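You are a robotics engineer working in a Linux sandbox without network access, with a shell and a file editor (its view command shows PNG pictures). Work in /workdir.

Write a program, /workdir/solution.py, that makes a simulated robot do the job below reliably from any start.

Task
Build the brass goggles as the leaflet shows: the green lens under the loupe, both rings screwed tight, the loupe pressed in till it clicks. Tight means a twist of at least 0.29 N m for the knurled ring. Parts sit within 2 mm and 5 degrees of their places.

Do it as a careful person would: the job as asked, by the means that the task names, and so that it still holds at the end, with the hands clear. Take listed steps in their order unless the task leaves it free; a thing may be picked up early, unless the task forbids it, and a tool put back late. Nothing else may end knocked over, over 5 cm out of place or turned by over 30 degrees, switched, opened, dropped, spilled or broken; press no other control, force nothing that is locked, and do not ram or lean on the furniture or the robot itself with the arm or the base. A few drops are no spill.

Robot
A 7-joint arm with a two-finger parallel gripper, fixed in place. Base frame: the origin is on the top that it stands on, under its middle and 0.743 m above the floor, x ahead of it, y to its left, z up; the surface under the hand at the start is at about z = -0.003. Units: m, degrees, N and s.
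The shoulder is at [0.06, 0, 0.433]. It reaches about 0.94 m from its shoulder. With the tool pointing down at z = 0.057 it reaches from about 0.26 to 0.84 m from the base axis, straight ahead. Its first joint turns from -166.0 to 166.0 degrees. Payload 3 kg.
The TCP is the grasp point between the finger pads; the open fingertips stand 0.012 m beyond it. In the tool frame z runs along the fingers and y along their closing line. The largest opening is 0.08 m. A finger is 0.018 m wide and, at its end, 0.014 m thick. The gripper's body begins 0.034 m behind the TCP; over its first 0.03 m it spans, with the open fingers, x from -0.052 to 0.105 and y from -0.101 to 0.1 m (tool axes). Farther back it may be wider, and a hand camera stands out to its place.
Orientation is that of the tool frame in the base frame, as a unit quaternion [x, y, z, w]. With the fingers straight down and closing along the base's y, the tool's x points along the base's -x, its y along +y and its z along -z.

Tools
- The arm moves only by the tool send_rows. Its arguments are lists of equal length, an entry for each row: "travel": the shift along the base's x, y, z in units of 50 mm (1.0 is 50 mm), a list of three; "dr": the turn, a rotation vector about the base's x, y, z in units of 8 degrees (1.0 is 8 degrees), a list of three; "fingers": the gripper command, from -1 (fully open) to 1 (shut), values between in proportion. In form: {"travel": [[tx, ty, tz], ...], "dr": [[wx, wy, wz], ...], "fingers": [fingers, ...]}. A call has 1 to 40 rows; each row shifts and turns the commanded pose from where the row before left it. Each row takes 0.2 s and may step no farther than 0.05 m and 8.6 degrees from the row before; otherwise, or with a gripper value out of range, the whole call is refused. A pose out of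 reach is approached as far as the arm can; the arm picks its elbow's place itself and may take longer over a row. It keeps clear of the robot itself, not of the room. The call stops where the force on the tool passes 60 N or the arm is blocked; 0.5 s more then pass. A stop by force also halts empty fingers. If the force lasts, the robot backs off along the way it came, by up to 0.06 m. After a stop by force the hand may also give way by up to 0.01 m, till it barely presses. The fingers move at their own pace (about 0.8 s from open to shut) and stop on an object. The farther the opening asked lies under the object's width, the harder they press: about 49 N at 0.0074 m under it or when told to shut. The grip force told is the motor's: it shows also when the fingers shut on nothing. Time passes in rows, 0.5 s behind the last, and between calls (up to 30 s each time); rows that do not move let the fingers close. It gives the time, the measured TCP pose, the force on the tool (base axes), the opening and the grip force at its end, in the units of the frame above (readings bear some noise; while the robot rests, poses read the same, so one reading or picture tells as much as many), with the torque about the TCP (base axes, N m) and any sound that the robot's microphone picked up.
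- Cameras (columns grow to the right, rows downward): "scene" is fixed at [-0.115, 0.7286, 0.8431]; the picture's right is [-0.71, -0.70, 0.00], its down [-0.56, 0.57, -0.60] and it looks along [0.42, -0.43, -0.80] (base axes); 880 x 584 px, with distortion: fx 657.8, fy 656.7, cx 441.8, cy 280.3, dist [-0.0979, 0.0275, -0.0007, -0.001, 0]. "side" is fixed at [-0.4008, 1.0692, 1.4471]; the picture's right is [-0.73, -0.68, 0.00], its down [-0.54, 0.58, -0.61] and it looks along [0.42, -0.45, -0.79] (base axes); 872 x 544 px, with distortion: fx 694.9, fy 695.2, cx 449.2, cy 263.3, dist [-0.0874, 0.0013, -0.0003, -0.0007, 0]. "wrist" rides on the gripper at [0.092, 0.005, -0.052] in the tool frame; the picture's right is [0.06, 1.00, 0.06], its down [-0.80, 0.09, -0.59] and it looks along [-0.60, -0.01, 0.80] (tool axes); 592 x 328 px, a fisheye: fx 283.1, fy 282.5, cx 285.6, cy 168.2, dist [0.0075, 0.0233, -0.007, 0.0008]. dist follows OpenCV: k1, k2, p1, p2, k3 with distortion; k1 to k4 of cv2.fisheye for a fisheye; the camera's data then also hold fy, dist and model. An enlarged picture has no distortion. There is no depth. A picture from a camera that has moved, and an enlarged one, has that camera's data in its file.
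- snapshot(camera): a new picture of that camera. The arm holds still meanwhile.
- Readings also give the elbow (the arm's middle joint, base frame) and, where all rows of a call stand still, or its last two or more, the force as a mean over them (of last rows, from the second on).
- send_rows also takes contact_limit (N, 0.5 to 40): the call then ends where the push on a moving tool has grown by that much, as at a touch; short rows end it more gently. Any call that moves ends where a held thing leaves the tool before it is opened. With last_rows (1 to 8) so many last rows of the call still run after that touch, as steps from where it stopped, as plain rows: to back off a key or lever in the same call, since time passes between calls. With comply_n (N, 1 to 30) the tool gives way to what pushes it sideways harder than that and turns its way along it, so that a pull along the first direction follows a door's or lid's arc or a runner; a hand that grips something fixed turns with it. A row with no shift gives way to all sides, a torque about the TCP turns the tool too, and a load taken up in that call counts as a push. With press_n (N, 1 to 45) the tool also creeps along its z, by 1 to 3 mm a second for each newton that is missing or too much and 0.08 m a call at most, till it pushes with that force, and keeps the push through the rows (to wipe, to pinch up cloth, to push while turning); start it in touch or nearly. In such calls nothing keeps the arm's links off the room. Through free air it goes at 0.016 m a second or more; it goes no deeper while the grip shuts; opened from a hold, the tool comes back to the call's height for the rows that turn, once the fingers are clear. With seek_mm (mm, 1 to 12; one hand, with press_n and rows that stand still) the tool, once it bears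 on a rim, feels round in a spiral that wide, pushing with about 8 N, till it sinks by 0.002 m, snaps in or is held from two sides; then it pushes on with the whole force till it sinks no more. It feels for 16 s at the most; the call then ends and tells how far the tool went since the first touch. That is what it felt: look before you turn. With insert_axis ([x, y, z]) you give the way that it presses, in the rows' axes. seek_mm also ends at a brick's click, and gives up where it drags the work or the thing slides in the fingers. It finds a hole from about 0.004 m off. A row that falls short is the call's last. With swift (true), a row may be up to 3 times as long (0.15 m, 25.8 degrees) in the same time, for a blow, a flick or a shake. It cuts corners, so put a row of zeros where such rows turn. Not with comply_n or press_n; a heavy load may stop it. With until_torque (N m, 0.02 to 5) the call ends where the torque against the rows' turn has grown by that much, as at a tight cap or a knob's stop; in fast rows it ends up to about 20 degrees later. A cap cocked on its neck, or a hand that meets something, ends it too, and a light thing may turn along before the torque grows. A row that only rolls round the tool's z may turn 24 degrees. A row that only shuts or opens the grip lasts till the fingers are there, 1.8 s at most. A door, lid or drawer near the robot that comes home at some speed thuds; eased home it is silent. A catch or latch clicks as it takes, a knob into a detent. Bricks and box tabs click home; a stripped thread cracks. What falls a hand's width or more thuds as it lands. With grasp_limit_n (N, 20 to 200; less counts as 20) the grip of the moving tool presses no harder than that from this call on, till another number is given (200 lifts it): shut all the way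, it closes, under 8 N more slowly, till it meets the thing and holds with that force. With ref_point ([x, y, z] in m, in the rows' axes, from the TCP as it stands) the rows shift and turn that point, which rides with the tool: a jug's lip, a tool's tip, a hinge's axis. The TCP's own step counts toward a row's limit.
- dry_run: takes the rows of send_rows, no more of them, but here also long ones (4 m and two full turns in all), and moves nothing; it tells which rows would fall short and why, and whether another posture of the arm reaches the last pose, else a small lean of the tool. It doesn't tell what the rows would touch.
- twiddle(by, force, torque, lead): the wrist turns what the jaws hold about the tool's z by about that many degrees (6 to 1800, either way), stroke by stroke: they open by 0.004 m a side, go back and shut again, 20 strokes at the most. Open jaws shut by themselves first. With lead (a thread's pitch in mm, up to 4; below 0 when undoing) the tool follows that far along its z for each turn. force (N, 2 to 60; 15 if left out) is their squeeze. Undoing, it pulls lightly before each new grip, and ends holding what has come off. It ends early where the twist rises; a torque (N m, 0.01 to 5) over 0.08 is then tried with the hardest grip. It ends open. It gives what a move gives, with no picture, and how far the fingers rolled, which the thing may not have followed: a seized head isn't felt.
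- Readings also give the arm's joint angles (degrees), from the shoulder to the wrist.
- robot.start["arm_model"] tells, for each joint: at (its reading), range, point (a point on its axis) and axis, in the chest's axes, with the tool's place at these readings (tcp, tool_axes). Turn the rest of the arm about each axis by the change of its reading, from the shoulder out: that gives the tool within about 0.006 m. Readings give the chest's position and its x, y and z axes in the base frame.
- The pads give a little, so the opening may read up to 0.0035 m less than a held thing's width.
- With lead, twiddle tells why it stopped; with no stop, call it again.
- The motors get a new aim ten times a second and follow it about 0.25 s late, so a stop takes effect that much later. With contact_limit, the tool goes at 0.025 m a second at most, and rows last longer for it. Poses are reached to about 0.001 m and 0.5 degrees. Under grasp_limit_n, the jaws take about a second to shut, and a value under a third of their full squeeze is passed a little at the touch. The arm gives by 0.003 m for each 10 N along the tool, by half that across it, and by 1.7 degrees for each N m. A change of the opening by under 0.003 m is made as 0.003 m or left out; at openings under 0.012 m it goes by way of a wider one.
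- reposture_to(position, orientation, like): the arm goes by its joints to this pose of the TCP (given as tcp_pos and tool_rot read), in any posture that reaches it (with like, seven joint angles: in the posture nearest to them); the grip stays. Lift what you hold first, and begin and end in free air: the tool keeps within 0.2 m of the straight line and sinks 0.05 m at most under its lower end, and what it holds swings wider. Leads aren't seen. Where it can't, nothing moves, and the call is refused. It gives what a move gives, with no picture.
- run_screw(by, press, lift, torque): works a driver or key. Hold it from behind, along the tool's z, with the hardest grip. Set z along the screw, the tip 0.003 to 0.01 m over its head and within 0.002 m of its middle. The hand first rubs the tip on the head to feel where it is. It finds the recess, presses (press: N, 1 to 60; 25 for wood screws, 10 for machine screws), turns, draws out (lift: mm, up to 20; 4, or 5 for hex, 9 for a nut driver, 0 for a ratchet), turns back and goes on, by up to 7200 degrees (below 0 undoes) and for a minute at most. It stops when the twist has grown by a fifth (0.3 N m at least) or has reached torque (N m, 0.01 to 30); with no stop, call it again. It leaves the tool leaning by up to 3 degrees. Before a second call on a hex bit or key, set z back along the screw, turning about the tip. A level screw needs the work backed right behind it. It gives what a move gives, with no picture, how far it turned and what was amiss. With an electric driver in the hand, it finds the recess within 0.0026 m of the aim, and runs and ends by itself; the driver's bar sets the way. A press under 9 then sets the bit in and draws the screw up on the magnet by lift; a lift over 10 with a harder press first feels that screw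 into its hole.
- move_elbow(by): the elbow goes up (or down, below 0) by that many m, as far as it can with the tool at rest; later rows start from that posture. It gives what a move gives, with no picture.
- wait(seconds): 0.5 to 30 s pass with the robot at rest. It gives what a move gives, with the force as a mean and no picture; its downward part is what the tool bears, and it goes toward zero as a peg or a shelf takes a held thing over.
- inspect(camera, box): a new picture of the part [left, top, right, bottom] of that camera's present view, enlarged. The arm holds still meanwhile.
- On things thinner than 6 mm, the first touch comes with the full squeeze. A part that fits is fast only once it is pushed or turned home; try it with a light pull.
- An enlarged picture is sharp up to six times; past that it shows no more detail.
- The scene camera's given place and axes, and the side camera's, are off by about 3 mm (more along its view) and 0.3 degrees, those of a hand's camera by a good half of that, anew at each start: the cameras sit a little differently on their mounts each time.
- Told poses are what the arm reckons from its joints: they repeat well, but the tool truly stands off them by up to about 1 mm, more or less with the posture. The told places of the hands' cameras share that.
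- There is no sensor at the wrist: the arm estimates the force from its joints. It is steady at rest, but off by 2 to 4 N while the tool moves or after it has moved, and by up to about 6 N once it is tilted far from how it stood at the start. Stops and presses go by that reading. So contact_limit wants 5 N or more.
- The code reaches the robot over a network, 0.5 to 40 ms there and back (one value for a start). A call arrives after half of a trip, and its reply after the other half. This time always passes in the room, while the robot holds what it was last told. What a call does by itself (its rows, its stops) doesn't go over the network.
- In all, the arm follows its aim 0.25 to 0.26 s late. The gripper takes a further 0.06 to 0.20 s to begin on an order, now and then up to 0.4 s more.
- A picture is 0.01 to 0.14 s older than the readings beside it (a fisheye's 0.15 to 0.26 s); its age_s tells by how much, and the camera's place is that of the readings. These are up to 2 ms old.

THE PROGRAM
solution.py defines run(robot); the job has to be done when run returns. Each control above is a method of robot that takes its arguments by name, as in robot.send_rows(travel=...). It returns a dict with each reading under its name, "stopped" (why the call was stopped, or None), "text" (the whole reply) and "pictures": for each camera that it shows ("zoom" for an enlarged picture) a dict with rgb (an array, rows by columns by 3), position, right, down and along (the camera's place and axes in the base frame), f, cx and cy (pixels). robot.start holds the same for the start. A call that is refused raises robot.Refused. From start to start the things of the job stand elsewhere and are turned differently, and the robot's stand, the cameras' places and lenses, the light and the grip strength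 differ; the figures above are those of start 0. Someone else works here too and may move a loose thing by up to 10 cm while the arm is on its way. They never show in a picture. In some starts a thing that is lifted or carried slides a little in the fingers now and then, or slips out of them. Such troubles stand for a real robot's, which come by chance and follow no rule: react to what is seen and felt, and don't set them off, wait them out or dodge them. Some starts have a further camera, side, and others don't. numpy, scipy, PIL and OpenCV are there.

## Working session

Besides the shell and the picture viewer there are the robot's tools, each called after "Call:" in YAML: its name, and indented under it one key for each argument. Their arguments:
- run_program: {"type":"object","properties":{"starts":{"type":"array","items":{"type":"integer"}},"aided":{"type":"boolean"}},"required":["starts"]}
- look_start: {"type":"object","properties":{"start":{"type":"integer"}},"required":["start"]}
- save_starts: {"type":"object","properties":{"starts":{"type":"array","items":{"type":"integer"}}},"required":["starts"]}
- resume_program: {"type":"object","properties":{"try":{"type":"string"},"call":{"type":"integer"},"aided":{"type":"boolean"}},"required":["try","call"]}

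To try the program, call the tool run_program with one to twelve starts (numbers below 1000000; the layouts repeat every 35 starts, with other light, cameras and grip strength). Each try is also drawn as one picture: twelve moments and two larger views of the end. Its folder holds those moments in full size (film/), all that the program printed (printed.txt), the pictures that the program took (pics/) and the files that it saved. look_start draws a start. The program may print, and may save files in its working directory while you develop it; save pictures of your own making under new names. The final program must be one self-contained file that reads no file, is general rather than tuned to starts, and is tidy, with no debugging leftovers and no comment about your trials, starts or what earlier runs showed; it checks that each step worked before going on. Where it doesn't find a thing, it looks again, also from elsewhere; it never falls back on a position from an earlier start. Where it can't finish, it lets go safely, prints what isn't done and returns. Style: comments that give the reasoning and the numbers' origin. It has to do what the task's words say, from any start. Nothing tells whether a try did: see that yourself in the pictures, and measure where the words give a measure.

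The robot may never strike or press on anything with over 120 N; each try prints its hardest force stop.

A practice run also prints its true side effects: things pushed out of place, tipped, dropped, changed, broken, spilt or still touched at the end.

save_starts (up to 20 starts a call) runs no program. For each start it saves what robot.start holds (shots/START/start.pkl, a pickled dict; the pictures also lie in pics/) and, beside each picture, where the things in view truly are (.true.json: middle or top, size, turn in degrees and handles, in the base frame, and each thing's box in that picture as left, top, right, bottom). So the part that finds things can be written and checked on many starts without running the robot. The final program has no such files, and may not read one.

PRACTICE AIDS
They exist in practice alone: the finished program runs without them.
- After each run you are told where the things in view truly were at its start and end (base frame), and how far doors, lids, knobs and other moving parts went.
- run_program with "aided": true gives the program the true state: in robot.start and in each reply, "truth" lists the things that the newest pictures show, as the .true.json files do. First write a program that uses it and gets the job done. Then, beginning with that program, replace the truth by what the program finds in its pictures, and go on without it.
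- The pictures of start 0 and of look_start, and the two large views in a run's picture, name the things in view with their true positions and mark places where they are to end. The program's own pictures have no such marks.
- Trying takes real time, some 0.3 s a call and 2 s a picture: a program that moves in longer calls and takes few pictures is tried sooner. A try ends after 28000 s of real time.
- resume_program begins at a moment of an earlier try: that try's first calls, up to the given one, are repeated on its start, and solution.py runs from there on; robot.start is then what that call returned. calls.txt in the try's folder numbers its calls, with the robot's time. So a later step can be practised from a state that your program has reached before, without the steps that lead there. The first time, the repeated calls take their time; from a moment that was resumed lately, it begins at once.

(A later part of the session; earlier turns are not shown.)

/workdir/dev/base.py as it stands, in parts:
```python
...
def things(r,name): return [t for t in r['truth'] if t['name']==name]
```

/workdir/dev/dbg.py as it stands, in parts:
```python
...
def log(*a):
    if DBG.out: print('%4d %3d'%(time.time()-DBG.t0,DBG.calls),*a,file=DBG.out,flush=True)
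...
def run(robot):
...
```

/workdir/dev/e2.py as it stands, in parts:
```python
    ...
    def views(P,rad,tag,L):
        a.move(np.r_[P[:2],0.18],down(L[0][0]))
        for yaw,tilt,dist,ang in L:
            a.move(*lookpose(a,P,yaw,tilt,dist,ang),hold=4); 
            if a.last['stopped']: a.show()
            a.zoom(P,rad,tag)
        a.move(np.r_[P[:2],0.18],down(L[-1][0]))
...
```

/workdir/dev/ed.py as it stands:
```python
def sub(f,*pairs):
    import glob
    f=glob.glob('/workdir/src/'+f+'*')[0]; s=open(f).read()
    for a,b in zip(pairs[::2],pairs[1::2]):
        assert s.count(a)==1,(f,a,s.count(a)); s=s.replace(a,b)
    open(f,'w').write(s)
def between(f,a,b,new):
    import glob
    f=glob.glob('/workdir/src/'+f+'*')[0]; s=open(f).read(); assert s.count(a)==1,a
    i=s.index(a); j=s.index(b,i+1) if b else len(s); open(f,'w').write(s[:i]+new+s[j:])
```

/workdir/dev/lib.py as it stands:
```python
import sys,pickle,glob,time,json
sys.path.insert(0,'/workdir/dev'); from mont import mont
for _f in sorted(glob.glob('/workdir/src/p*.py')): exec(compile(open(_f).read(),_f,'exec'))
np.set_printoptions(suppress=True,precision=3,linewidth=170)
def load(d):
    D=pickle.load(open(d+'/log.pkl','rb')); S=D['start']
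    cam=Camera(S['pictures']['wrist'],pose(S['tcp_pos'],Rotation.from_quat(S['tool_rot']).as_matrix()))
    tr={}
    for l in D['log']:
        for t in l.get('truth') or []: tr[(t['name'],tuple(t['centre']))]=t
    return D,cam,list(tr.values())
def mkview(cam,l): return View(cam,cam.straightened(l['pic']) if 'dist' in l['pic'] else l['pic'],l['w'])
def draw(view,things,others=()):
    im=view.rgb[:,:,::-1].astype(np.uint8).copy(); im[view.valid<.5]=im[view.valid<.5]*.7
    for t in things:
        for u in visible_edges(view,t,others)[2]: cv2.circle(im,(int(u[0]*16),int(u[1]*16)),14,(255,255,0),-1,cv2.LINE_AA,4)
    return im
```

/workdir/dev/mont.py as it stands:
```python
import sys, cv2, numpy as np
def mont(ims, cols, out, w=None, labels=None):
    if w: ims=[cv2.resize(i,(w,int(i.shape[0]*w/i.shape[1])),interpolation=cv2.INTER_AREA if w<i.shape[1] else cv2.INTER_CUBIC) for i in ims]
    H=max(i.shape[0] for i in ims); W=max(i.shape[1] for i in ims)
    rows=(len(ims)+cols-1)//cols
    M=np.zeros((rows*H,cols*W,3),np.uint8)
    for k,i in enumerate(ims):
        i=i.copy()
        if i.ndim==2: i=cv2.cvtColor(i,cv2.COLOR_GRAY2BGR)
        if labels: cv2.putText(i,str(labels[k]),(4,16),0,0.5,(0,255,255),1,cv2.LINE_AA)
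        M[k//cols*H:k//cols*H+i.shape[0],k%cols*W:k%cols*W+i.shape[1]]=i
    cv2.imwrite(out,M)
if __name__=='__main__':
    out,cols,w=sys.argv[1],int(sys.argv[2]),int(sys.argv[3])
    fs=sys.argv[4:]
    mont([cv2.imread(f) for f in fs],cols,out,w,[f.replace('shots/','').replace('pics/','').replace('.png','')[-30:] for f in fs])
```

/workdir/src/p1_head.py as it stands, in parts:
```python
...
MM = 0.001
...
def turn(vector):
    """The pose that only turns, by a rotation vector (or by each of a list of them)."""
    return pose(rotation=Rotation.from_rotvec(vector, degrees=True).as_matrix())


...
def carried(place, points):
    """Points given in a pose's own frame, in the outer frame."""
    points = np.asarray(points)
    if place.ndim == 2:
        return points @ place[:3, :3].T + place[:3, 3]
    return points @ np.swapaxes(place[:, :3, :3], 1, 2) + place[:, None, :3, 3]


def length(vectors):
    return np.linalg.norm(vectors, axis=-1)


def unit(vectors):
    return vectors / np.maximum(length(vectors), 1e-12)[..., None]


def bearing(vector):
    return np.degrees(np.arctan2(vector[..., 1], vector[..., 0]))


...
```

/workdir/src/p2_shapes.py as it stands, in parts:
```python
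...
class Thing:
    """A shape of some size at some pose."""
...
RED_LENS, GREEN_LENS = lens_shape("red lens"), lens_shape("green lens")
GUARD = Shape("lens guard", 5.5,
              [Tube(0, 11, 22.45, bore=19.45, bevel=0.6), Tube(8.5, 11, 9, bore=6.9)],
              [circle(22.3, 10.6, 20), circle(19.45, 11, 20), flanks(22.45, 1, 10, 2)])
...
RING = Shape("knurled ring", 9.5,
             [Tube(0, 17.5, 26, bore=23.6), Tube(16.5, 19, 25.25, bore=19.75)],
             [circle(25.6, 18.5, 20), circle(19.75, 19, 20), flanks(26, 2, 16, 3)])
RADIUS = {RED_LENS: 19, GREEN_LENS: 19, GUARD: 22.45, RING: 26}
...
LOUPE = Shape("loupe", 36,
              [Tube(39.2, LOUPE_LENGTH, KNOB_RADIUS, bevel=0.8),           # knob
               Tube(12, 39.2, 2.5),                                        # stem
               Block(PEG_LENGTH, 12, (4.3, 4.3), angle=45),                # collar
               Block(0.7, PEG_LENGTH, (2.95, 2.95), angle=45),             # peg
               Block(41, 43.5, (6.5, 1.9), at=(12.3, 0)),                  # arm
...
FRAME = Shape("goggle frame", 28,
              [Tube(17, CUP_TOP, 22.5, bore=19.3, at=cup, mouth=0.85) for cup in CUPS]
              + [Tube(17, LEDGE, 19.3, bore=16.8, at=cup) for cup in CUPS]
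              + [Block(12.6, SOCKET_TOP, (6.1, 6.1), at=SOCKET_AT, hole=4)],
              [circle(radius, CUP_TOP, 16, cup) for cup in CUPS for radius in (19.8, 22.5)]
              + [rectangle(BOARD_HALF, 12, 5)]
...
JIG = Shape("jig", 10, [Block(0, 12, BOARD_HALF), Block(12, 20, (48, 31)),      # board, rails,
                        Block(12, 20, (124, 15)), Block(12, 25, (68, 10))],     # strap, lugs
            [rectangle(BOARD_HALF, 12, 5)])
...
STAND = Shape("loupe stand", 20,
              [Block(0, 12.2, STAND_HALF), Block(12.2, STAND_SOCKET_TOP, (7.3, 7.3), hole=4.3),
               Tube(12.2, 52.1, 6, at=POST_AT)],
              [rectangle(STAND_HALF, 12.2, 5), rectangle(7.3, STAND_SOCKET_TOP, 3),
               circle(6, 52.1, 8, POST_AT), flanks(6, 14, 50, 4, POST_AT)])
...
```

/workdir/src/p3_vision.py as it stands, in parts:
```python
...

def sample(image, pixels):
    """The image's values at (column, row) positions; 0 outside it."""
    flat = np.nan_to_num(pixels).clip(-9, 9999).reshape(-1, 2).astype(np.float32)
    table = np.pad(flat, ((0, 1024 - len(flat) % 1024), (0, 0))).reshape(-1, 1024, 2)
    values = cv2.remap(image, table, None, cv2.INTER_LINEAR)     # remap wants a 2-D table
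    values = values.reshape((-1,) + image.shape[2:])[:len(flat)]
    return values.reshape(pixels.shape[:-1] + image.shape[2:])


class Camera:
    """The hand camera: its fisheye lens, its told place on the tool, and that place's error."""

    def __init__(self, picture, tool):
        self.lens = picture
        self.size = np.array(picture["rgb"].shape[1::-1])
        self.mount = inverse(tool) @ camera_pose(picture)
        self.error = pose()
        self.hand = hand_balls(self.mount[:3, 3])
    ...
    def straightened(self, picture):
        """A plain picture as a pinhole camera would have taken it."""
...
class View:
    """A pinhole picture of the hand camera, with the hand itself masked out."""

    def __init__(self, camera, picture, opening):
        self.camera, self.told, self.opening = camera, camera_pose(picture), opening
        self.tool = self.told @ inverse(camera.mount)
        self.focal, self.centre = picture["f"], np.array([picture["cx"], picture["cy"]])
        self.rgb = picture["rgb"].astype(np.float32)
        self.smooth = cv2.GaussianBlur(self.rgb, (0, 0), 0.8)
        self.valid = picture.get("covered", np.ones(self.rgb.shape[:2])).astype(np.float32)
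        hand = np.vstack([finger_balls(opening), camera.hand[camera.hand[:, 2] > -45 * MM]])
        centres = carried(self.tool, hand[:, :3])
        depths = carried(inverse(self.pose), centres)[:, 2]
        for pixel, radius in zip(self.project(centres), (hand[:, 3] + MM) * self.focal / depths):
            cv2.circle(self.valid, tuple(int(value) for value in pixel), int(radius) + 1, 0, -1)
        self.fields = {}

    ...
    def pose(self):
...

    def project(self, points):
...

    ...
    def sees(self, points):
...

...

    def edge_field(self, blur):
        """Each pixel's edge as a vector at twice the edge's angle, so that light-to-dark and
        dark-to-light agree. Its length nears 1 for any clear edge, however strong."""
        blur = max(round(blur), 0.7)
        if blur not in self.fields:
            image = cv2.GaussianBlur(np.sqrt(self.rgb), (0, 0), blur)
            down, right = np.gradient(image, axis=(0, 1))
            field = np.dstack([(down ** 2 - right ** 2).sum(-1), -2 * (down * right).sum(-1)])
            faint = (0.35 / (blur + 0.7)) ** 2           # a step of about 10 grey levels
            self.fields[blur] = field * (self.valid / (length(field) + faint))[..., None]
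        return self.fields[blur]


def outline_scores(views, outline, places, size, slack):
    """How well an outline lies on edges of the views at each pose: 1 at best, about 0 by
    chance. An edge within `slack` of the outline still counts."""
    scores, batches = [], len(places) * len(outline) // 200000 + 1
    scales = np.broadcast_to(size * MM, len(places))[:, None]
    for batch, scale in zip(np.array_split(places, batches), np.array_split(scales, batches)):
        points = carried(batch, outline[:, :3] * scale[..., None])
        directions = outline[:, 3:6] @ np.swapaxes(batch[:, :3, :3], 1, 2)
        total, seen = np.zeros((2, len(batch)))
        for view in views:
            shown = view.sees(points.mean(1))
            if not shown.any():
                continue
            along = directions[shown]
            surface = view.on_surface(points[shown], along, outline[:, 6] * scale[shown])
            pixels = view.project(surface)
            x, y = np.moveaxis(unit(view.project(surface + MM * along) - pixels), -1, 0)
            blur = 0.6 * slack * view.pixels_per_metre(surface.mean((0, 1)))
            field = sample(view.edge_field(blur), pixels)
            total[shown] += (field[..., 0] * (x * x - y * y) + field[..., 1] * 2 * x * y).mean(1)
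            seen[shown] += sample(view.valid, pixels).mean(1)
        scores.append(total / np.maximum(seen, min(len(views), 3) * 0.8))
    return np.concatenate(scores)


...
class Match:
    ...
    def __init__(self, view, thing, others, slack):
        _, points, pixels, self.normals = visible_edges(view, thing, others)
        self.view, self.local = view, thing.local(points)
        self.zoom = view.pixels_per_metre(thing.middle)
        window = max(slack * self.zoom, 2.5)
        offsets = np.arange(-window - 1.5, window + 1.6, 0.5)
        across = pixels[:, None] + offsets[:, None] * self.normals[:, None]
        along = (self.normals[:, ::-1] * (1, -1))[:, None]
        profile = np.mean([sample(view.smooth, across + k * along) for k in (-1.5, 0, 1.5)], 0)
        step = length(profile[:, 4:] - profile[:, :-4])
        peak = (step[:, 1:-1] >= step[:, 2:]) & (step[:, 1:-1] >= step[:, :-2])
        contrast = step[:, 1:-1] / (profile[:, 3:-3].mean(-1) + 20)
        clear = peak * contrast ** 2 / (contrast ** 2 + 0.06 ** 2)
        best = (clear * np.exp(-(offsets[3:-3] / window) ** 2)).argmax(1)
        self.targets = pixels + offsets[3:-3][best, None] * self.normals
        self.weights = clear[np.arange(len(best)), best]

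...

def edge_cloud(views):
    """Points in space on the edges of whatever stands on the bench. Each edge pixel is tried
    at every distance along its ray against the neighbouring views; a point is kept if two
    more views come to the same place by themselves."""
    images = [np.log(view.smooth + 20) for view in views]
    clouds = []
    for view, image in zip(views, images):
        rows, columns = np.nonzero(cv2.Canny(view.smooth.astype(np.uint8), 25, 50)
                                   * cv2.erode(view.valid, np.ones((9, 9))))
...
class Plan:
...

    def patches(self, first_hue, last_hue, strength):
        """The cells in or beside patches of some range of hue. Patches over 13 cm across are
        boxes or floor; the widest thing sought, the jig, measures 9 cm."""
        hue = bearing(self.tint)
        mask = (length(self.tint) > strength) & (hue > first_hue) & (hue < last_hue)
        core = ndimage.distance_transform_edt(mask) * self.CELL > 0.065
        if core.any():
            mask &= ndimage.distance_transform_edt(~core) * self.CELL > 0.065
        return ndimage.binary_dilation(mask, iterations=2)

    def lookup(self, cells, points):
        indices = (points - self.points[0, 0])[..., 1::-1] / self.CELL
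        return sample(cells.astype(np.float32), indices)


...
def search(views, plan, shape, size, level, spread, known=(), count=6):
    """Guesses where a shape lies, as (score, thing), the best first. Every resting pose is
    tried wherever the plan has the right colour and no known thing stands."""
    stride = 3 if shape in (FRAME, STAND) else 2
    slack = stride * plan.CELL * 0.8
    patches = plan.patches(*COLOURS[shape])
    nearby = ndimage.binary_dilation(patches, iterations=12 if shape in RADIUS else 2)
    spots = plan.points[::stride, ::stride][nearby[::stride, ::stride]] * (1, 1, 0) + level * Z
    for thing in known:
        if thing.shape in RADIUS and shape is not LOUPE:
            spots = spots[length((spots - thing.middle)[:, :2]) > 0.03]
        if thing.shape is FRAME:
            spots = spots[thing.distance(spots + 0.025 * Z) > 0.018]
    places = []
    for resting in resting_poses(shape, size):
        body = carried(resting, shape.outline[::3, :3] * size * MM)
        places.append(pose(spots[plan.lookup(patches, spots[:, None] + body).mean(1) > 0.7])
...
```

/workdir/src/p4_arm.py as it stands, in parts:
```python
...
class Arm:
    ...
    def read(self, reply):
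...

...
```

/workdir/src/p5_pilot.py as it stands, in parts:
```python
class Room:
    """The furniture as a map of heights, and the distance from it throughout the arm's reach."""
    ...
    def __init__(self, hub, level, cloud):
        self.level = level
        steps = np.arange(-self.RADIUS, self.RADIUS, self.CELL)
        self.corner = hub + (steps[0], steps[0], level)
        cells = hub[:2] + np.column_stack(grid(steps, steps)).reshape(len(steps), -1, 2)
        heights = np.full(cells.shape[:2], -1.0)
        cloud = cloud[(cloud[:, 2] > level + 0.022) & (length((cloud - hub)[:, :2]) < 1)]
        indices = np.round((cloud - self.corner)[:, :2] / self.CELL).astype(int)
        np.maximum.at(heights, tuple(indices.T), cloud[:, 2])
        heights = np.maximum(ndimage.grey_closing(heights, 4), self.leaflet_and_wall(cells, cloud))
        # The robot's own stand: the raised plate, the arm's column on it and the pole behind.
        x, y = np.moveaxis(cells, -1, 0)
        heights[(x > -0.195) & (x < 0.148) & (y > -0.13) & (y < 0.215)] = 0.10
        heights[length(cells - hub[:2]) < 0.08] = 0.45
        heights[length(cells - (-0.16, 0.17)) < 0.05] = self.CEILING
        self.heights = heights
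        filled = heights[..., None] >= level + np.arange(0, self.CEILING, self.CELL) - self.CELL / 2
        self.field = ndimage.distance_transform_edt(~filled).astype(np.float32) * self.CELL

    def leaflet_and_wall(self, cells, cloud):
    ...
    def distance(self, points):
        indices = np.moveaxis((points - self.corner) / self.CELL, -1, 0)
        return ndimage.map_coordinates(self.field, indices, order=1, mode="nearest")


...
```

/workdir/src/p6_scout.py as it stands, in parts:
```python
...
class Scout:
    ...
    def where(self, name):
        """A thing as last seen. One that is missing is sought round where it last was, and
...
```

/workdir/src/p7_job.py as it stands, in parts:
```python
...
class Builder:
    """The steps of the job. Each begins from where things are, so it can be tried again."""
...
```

View /workdir/my/a.jpg

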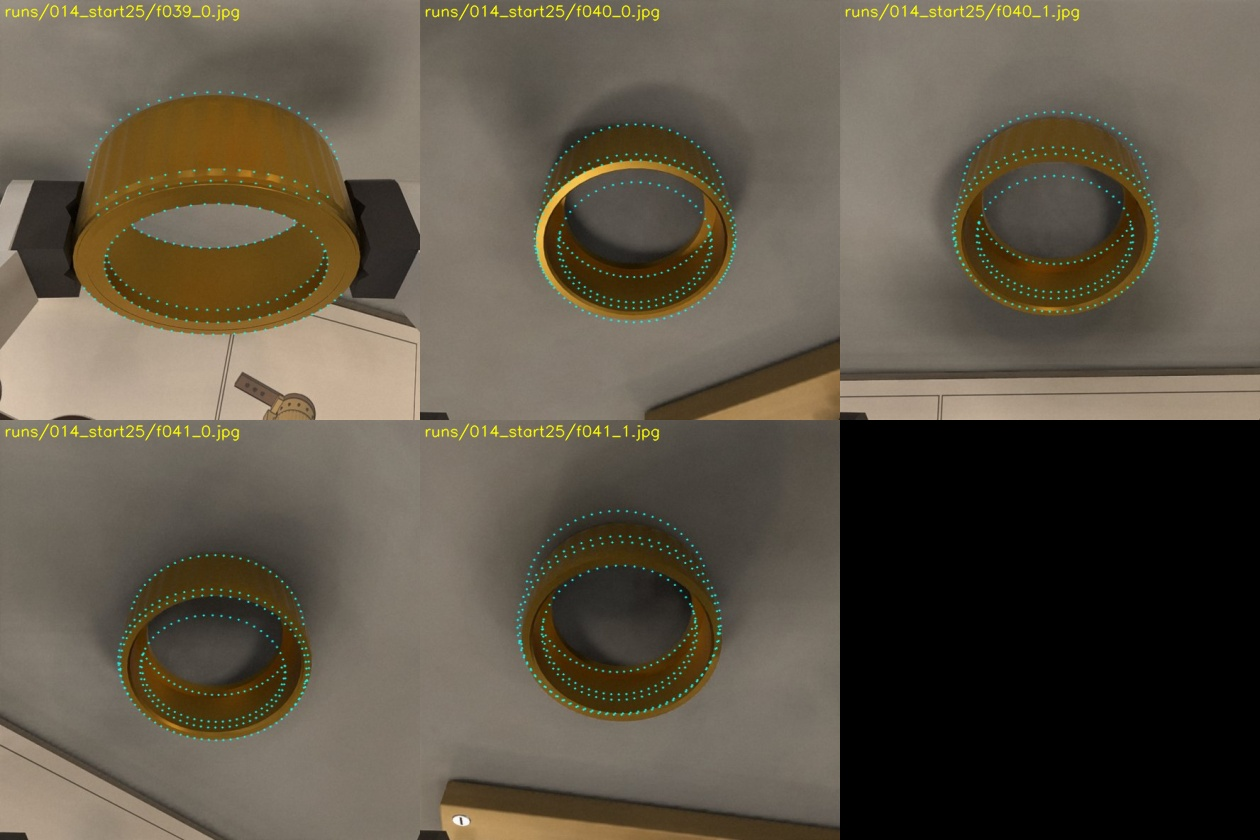

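```bash
cd /workdir; awk '$2>=156 && $2<=163' runs/014_start3/out.txt | cut -c1-250; grep -E "FIT#[345] |SEARCH" runs/014_start3/out.txt | cut -c1-200; cat > dev/st.py <<'E'
exec(open('/workdir/dev/lib.py').read())
ALL={s.name:s for s in (FRAME,JIG,STAND,LOUPE,RING,GUARD,RED_LENS,GREEN_LENS)}
def record(d):
    D=pickle.load(open(d+'/rec.pkl','rb'))
    return D
def decoded(r):
    r=dict(r)
    if r.get('pictures'): r['pictures']={k:dict(p,rgb=cv2.imdecode(p['rgb'],1) if p['rgb'].ndim<3 else p['rgb']) for k,p in r['pictures'].items()}
    return r
class Refused(Exception): pass
class Done(BaseException): pass
class Replay:
    Refused=Refused
    def __init__(s,d,stop=10**9): D=record(d); s.start=D['start']; s.rec=D['rec']; s.i=0; s.stop=stop
    def __getattr__(s,name):
        def f(**k):
            if s.i>=min(s.stop,len(s.rec)): raise Done('end')
            n,a,r=s.rec[s.i]
            if n!=name:
                if name=='reposture_to': return decoded(s.rec[s.i-1][2])
                while s.rec[s.i][0]=='reposture_to': s.i+=1
                n,a,r=s.rec[s.i]
                if n!=name: raise Done(f'diverged at {s.i} {n} {name}')
            s.i+=1
            if isinstance(r,str): raise Refused(r)
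            return decoded(r)
        return f
def restore(d,f):
    B=Builder(Replay(d)); S=pickle.load(open(d+'/'+f,'rb')); T=lambda t:t and Thing(ALL[t[0]],t[1],t[2])
    B.things.update({k:T(t) for k,t in S['things'].items()}); B.pilot.held=T(S['held']); B.arm.posture=S['posture']; B.arm.opening=S['opening']
    B.scout.camera.error=S['err']; B.pilot.room=Room(*pickle.load(open(d+'/room.pkl','rb')))
    return B,S
def views_at(B,first,last):
    rec=[r for r in B.arm.robot.rec if not isinstance(r[2],str)]; V=[]; c=B.scout.camera
    for n,a,r in rec[first-1:last]:
        if n=='inspect': V.append(View(c,decoded(r)['pictures']['zoom'],r.get('gripper_width',w)))
        elif n=='snapshot': V.append(View(c,c.straightened(decoded(r)['pictures']['wrist']),r.get('gripper_width',w)))
        else: w=r['gripper_width']
    return V
E
ls runs/014_start3/f00[345]*; python3 dev/mont.py my/a.jpg 3 420 runs/014_start3/f003_0.jpg runs/014_start3/f004_[01].jpg runs/014_start3/f005_0.jpg runs/014_start3/room.png shots/3/pics/000_scene.png
```

```text
 428 156 send t298 [ 0.  0. 50.]  p [281.2 452.9  90.1] F [3.4, 0.5, -2.9] Tz 0.11 w50.8/0 
 429 157 send t299 [0. 0. 0.]  p [281.2 452.9  90.1] F [3.5, 0.4, -2.7] Tz 0.1 w80.0/0 
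 429 157 weigh 288 ok 160 best 0.2 tilt 5 q [ 65  30  -2 134  -7  10  40] 0.5s
 431 160 FIT#22 0.95 goggle frame [282.5 488.9  -8.4] tilt0.0 yaw-92.6 d [-0.  -0.3 -0.3] r [ 0.  0. -0.] s0.949
 431 160 FIT#23 0.92 lens guard [281.2 452.9  27. ] tilt0.0 yaw27.2 d [ 0.4 -0.2 -0.8] r [ 0.3 -0.1 -0. ] s0.949
 431 160 AT first guard True [-0.1  0.4 -0.6] tilt0.0
 431 160 STEP mount second guard 1
 431 160 STEP stand_loupe
 434 160 weigh 168 ok 2 best 7.9 tilt 85 q [ 68  49  -3 126 -57  84  -4] 0.1s
 434 160 weigh 42 ok 0 best inf tilt 16 q [0 0 0 0 0 0 0] 0.0s
 434 160 SETBACK the hand finds no room there
 435 161 send t306 [0. 0. 0.]  p [290.2 456.5 113.4] F [2.5, -0.6, -1.0] Tz -0.13 w80.0/0 
 436 162 send t306 [0. 0. 0.]  p [290.2 456.5 113.4] F [2.3, -0.4, -0.9] Tz -0.12 w80.0/0 
 436 162 STEP mount second guard 1
 436 162 STEP stand_loupe
 438 162 weigh 168 ok 2 best 7.9 tilt 85 q [ 68  49  -3 126 -57  84  -4] 0.1s
 438 162 weigh 42 ok 0 best inf tilt 16 q [0 0 0 0 0 0 0] 0.0s
 438 162 SETBACK the hand finds no room there
 439 163 send t310 [0. 0. 0.]  p [290.2 456.5 113.4] F [2.4, -0.4, -1.0] Tz -0.12 w80.0/0 
 101  45 SEARCH goggle frame 0.71[278 485  21] 0.67[278 484  21] 0.46[314 528  19] 0.45[316 531  13]
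 220  62 SEARCH loupe stand 0.76[351 193  10] 0.51[350 192  12] 0.40[277 400   8] 0.31[287 584   8]
 234  68 FIT#3 0.83 loupe stand [352.8 194.2  -9. ] tilt0.2 yaw-92.9 d [ 0.8  1.2 -1. ] r [-0.2 -0.1 -0.2] s0.949
 236  68 SEARCH green lens 0.93[240 318  -2] 0.26[ 653 -238   -6] 0.19[ 630 -691   -4] 0.17[ 638 -653   -3]
 236  68 SEARCH red lens 0.96[265 204  -4]
 236  68 SEARCH knurled ring 0.96[104 478   3] 0.88[298 735   3] 0.34[564  55   0] 0.27[274 582   0]
 237  68 SEARCH knurled ring 0.88[298 734   3] 0.34[563  55  -1] 0.27[274 582   0] 0.26[299 570   5]
 238  68 SEARCH lens guard 0.78[399 401  -2] 0.65[360 546  -4] 0.37[338 168  -1] 0.30[279 587  -2]
 239  68 SEARCH lens guard 0.65[360 546  -3] 0.37[338 167   0] 0.30[280 586  -1] 0.28[342 225  -4]
 248  76 FIT#4 0.83 lens guard [362.9 554.4  -8.6] tilt0.2 yaw-4.7 d [2.6 7.8 0. ] r [-0.  -0.2  0.9] s0.949
 323  76 SEARCH loupe 0.38[366 517  -5] 0.38[283 369   0] 0.37[280 366   5] 0.37[ 96 451  -5]
 344  85 FIT#5 0.74 loupe [357.9 549.5   7.3] tilt100.8 yaw9.3 d [-2.7 -1.4  6. ] r [20.6 17.7 14.1] s0.949
runs/014_start3/f003_0.jpg
runs/014_start3/f003_1.jpg
runs/014_start3/f004_0.jpg
runs/014_start3/f004_1.jpg
runs/014_start3/f005_0.jpg
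runs/014_start3/f005_1.jpg
runs/014_start3/f005_2.jpg
```

View /workdir/my/a.jpg

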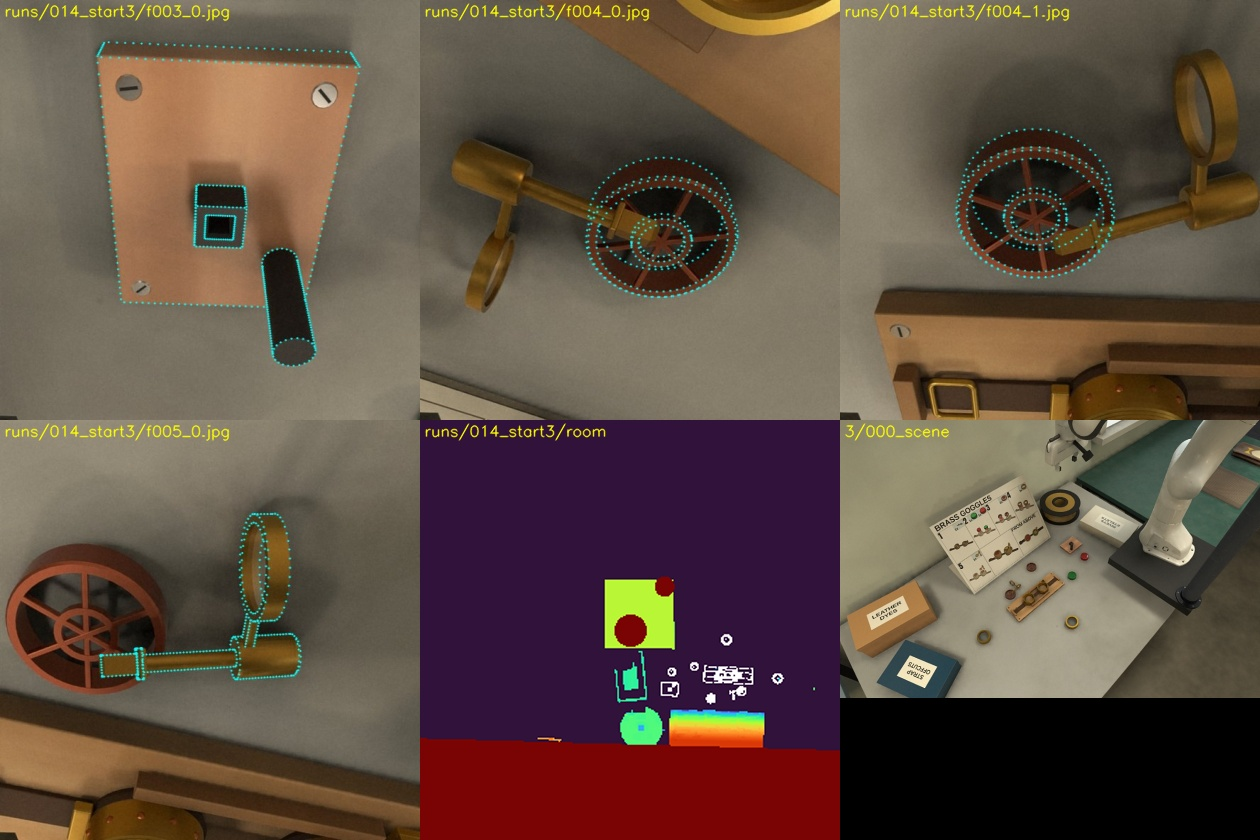

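```bash
cd /workdir && cp -r src dev/src_014 && cat > /tmp/e.py <<'E'
exec(open('dev/ed.py').read())
sub('p1','''    return np.linalg.norm(vectors, axis=-1)''','''    return np.sqrt(np.einsum("...i,...i", vectors, vectors))''')
sub('p3','''    values = values.reshape((-1,) + image.shape[2:])[:len(flat)]
''','''    values = values.reshape((-1,) + image.shape[2:])[:len(flat)].astype(np.float32)
''',
'''        self.rgb = picture["rgb"].astype(np.float32)
        self.smooth = cv2.GaussianBlur(self.rgb, (0, 0), 0.8)
        self.valid = picture.get("covered", np.ones(self.rgb.shape[:2])).astype(np.float32)
''','''        self.rgb = cv2.GaussianBlur(picture["rgb"], (0, 0), self.SMOOTHING)
        self.valid = picture.get("covered", np.ones(self.rgb.shape[:2])).astype(np.uint8)
''',
'''with the hand itself masked out."""
''','''with the hand itself masked out."""
    SMOOTHING = 0.8     # pixels, against the grain
''')
between('p3','    def edge_field(self, blur):','def outline_scores','''    def edges_at(self, pixels, blur):
        """Each pixel's edge as a vector at twice the edge's angle, so that light-to-dark and
        dark-to-light agree. Its length nears 1 for any clear edge, however strong."""
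        blur = max(round(blur), self.SMOOTHING + 0.01)
        if blur not in self.fields:
            image = cv2.GaussianBlur(np.sqrt(self.rgb, dtype=np.float32), (0, 0),
                                     np.sqrt(blur ** 2 - self.SMOOTHING ** 2))
            down, right = np.gradient(np.moveaxis(image, -1, 0).copy(), axis=(1, 2))
            field = np.dstack([(down ** 2 - right ** 2).sum(0), -2 * (down * right).sum(0)])
            faint = (0.35 / (blur + 0.7)) ** 2           # a step of about 10 grey levels
            field *= (self.valid / (length(field) + faint))[..., None]
            self.fields[blur] = (128.5 + 127 * field).astype(np.uint8)      # bytes save memory
        return (sample(self.fields[blur], pixels, outside=128) - 128) / 127


''')
sub('p3','sample(view.edge_field(blur), pixels)','view.edges_at(pixels, blur)',
'''def sample(image, pixels):
    """The image's values at (column, row) positions; 0 outside it."""''','''def sample(image, pixels, outside=0):
    """The image's values at (column, row) positions."""''',
'''    values = cv2.remap(image, table, None, cv2.INTER_LINEAR)     # remap wants a 2-D table''',
'''    values = cv2.remap(image, table, None, cv2.INTER_LINEAR, borderValue=(outside,) * 3)''',
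'sample(view.smooth, across + k * along)','sample(view.rgb, across + k * along)')
between('p3','def edge_cloud(views):','    def patches(','''def ranged_edges(view, neighbours, pixels):
    """Points in space for a view's edge pixels: each is tried, with the colours to both its
    sides, at every distance along its ray against the neighbouring views."""
    angle = np.radians(bearing(view.edges_at(pixels, 1))) / 2
    trio = [pixels + k * np.c_[-np.sin(angle), np.cos(angle)] for k in (-2, 0, 2)]
    rays = np.stack([view.rays(each) for each in trio], 1)
    own = np.log(np.stack([sample(view.rgb, each) for each in trio], 1)[:, None] + 20)
    own -= own.mean((2, 3), keepdims=True)
    eye = view.pose[:3, 3]
    farthest = np.minimum((eye[2] + 0.04) / -rays[:, 1, 2], 1.2)
    ranges = 1 / np.linspace(1 / 0.2, 1 / farthest, 150).T
    points = eye + ranges[..., None, None] * rays[:, None]
    tolerance = 0.3 * np.abs(own[:, :, 0] - own[:, :, 2]).mean(-1) + 0.01
    votes = np.zeros(ranges.shape)
    for other in neighbours:
        there = other.project(points)
        seen = np.log(sample(other.rgb, there) + 20)
        unlike = np.abs(seen - seen.mean((2, 3), keepdims=True) - own).mean((2, 3))
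        votes += (1 - unlike / tolerance).clip(0) * sample(other.valid, there[:, :, 1])
    return points[np.arange(len(points)), votes.argmax(1), 1][votes.max(1) > 0.9]


def edge_cloud(views):
    """Points on the edges of whatever stands on the bench; a point is kept if three views
    come to it, each by itself."""
    eyes, clouds = np.array([view.pose[:3, 3] for view in views]), []
    for view, eye in zip(views, eyes):
        rows, columns = np.nonzero(cv2.Canny(view.rgb, 25, 50)
                                   * cv2.erode(view.valid, np.ones((9, 9))))
        pixels = np.c_[columns, rows][::len(rows) // 3000 + 1].astype(float)
        pixels = pixels[view.rays(pixels)[:, 2] < -0.25]
        neighbours = [views[index] for index in length(eyes - eye).argsort()[1:6]]
        clouds.append(np.vstack([np.zeros((0, 3))]
                                + [ranged_edges(view, neighbours, pixels[first:first + 100])
                                   for first in range(0, len(pixels), 100)]))
    points = np.vstack(clouds)
    near = 0.012 * cKDTree(eyes).query(points)[0]
    return points[sum(cKDTree(cloud).query(points, distance_upper_bound=near.max())[0] < near
                      for cloud in clouds) >= 3]


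class Plan:
    """The bench's colours seen from straight above, merged from several views."""
    CELL = 2 * MM

    def __init__(self, views, centre, radius):
        steps = np.arange(-radius, radius, self.CELL)
        self.corner = centre + (steps[0], steps[0], 0)
        strips = [self.merged(views, centre + np.dstack(np.broadcast_arrays(xs[:, None], steps, 0)))
                  for xs in np.array_split(steps, 30)]
        tint, count = (np.concatenate(each) for each in zip(*strips))
        # What most views show is mostly grey bench, which gives the light's and the camera's cast.
        cast = np.median(tint[count > 0.7 * count.max()], 0)
        self.tint = np.where(count[..., None] > 0, tint - cast, 0)

    @staticmethod
    def merged(views, points):
        """The median tint at each point, and how many views look down on it."""
        layers = []
        for view in views:
            colour = np.log(sample(view.rgb, view.project(points)) + 10)
            shown = view.sees(points) & (unit(points - view.pose[:3, 3])[..., 2] < -0.55)
            layers.append(np.where(shown[..., None], -np.diff(colour), np.inf))
        layers = np.sort(layers, 0)
        count = np.isfinite(layers[..., 0]).sum(0)
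        middles = np.stack([(count - 1).clip(0) // 2, count // 2])[..., None]
        return np.take_along_axis(layers, middles, 0).mean(0), count

''')
sub('p3','(points - self.points[0, 0])','(points - self.corner)',
'''    spots = plan.points[::stride, ::stride][nearby[::stride, ::stride]] * (1, 1, 0) + level * Z
''','''    spots = plan.corner[:2] + np.argwhere(nearby[::stride, ::stride]) * stride * plan.CELL
    spots = np.c_[spots, np.full(len(spots), level)]
''',
'''        core = ndimage.distance_transform_edt(mask) * self.CELL > 0.065
        if core.any():
            mask &= ndimage.distance_transform_edt(~core) * self.CELL > 0.065
        return ndimage.binary_dilation(mask, iterations=2)''',
'''        core = cells_from(~mask) * self.CELL > 0.065
        return cells_from(mask & (cells_from(core) * self.CELL > 0.065)) <= 2''',
'''    nearby = ndimage.binary_dilation(patches, iterations=12 if shape in RADIUS else 2)''',
'''    nearby = cells_from(patches) <= (12 if shape in RADIUS else 2)''',
'''class Camera:''','''def cells_from(mask):
    """Each cell's distance from the nearest one that is set."""
    return cv2.distanceTransform((~mask).astype(np.uint8), cv2.DIST_L2, cv2.DIST_MASK_PRECISE)


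class Camera:''')
sub('p5','''        filled = heights[..., None] >= level + np.arange(0, self.CEILING, self.CELL) - self.CELL / 2
        self.field = ndimage.distance_transform_edt(~filled).astype(np.float32) * self.CELL
''','''        # Layer by layer; a byte holds whole mm up to 140, which is as far as anything looks.
        self.field = np.full((int(self.CEILING / self.CELL) + 1, *heights.shape), 140, np.uint8)
        for layer in range(len(self.field)):
            across = cells_from(heights >= level + (layer - 0.5) * self.CELL).clip(0, 20)
            for up, above in enumerate(self.field[layer:layer + 20]):
                above[:] = np.minimum(above, np.sqrt(across ** 2 + up ** 2) * self.CELL / MM + 0.5)
''','''        indices = np.moveaxis((points - self.corner) / self.CELL, -1, 0)
        return ndimage.map_coordinates(self.field, indices, order=1, mode="nearest")''',
'''        x, y, z = np.moveaxis((points - self.corner) / self.CELL, -1, 0)
        return ndimage.map_coordinates(self.field, (z, x, y), float, order=1, mode="nearest") * MM''')
E
python3 /tmp/e.py; cat > dev/p1.py <<'E'
exec(open('/workdir/dev/st.py').read())
import resource,cProfile,pstats
def rss(): return resource.getrusage(0).ru_maxrss//1024
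def wrap(o,n):
    g=o[n] if isinstance(o,dict) else getattr(o,n)
    def f(*a,**k):
        r0=rss(); t=time.time(); r=g(*a,**k)
        if rss()>r0+3 or time.time()-t>2.5: print(n,r0,rss(),'%.1fs'%(time.time()-t),flush=True)
        if n=='search': print('  ',a[2].name,[(round(s,2),(g.middle/MM).astype(int).tolist()) for s,g in r[:2]])
        if n=='fit': print('%.2f'%r[0],end=' ')
        return r
    o.__setitem__(n,f) if isinstance(o,dict) else setattr(o,n,f)
for n in('search','edge_cloud','fit','calibrate'): wrap(globals(),n)
for o,n in((Plan,'__init__'),(Room,'__init__'),(Pilot,'weigh'),(Pilot,'route'),(Scout,'sweep'),(Scout,'map_room')): wrap(o,n)
print(rss()); R=Replay('runs/014_start12',95); print(rss())
P=cProfile.Profile(); P.enable()
try: run(R)
except Done as e: print(e)
P.disable(); pstats.Stats(P).sort_stats('tottime').print_stats(10)
E
python3 dev/p1.py 2>&1 | cut -c1-170
```

```text
82
126
__init__ 130 142 0.2s
sweep 142 210 4.3s
search 213 347 17.2s
   goggle frame [(np.float64(0.68), [372, 113, 31]), (np.float64(0.63), [371, 113, 34])]
edge_cloud 347 347 10.4s
fit 347 347 6.9s
0.56 fit 347 347 6.8s
0.45 search 347 412 11.0s
   loupe stand [(np.float64(0.75), [258, -163, 16]), (np.float64(0.54), [259, -162, 16])]
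0.88    green lens [(np.float64(0.8), [632, 328, 3]), (np.float64(0.19), [250, -676, 9])]
   red lens [(np.float64(0.95), [336, -33, 2])]
   knurled ring [(np.float64(0.95), [349, 247, 10]), (np.float64(0.84), [247, 116, 8])]
   knurled ring [(np.float64(0.84), [247, 116, 8]), (np.float64(0.31), [336, -406, 6])]
   lens guard [(np.float64(0.82), [461, 30, 7]), (np.float64(0.73), [242, -16, 7])]
   lens guard [(np.float64(0.73), [242, -16, 7]), (np.float64(0.29), [445, 159, 6])]
search 412 808 46.1s
   loupe [(np.float64(0.47), [292, -67, 4]), (np.float64(0.38), [302, -80, 11])]
fit 808 808 5.0s
0.78 edge_cloud 808 808 10.7s
end
         12814576 function calls (12809405 primitive calls) in 132.467 seconds

   Ordered by: internal time
   List reduced from 426 to 10 due to restriction <10>

   ncalls  tottime  percall  cumtime  percall filename:lineno(function)
   159347   18.302    0.000   18.302    0.000 {method 'reduce' of 'numpy.ufunc' objects}
    72062   16.497    0.000   16.511    0.000 /workdir/src/p1_head.py:54(carried)
    42370   14.945    0.000   30.418    0.001 /workdir/src/p3_vision.py:86(project)
     9302   10.087    0.001   14.726    0.002 /workdir/src/p1_head.py:44(turn_between)
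    39567    5.930    0.000    5.930    0.000 {built-in method numpy._core._multiarray_umath.c_einsum}
      858    5.421    0.006   63.247    0.074 /workdir/src/p3_vision.py:120(outline_scores)
    44589    4.896    0.000    4.896    0.000 {remap}
    15194    4.059    0.000    4.059    0.000 /workdir/src/p2_shapes.py:75(prism_distance)
    17390    3.551    0.000    8.668    0.000 /workdir/src/p1_head.py:66(unit)
     5782    3.246    0.001   11.888    0.002 /workdir/src/p3_vision.py:100(on_surface)
```

```bash
cd /workdir && cat > /tmp/t.py <<'E'
exec(open('/workdir/dev/lib.py').read())
import timeit
P=np.random.rand(1000,46,3); T=turn([10,20,30]); S=np.tile(T,(1000,1,1))
def t(s): print(s,'%.2f ms'%(timeit.timeit(s,globals=globals(),number=30)/30*1000))
t('carried(T,P)'); t('P.reshape(-1,3)@T[:3,:3].T'); t('P@T[:3,:3].T'); t('P@T[:3,:3].T.copy()');t('P+T[:3,3]'); t('cv2.transform(P,T[:3])'); t('cv2.perspectiveTransform(P,T[:3])'); t('carried(S,P[0])'); t('P[0]@np.swapaxes(S[:,:3,:3],1,2).copy()'); t('length(P)'); t('unit(P)'); t('np.cross(P,P)'); t('P.mean(1)'); t('P.mean(-1)'); t('P@np.ones(3)')
im=np.zeros((500,800,3),np.uint8); U=P[...,:2]*400
t('sample(im,U)'); t('np.nan_to_num(U)'); print(cv2.getNumThreads(), np.__version__, cv2.__version__)
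E
python3 /tmp/t.py; env | grep -i thread
```

```text
carried(T,P) 0.79 ms
P.reshape(-1,3)@T[:3,:3].T 0.18 ms
P@T[:3,:3].T 0.25 ms
P@T[:3,:3].T.copy() 0.06 ms
P+T[:3,3] 0.15 ms
cv2.transform(P,T[:3]) 0.06 ms
cv2.perspectiveTransform(P,T[:3]) 0.11 ms
carried(S,P[0]) 0.81 ms
P[0]@np.swapaxes(S[:,:3,:3],1,2).copy() 0.08 ms
length(P) 0.29 ms
unit(P) 0.47 ms
np.cross(P,P) 0.84 ms
P.mean(1) 0.68 ms
P.mean(-1) 0.69 ms
P@np.ones(3) 0.07 ms
sample(im,U) 0.51 ms
np.nan_to_num(U) 0.19 ms
2 2.3.5 4.12.0
```

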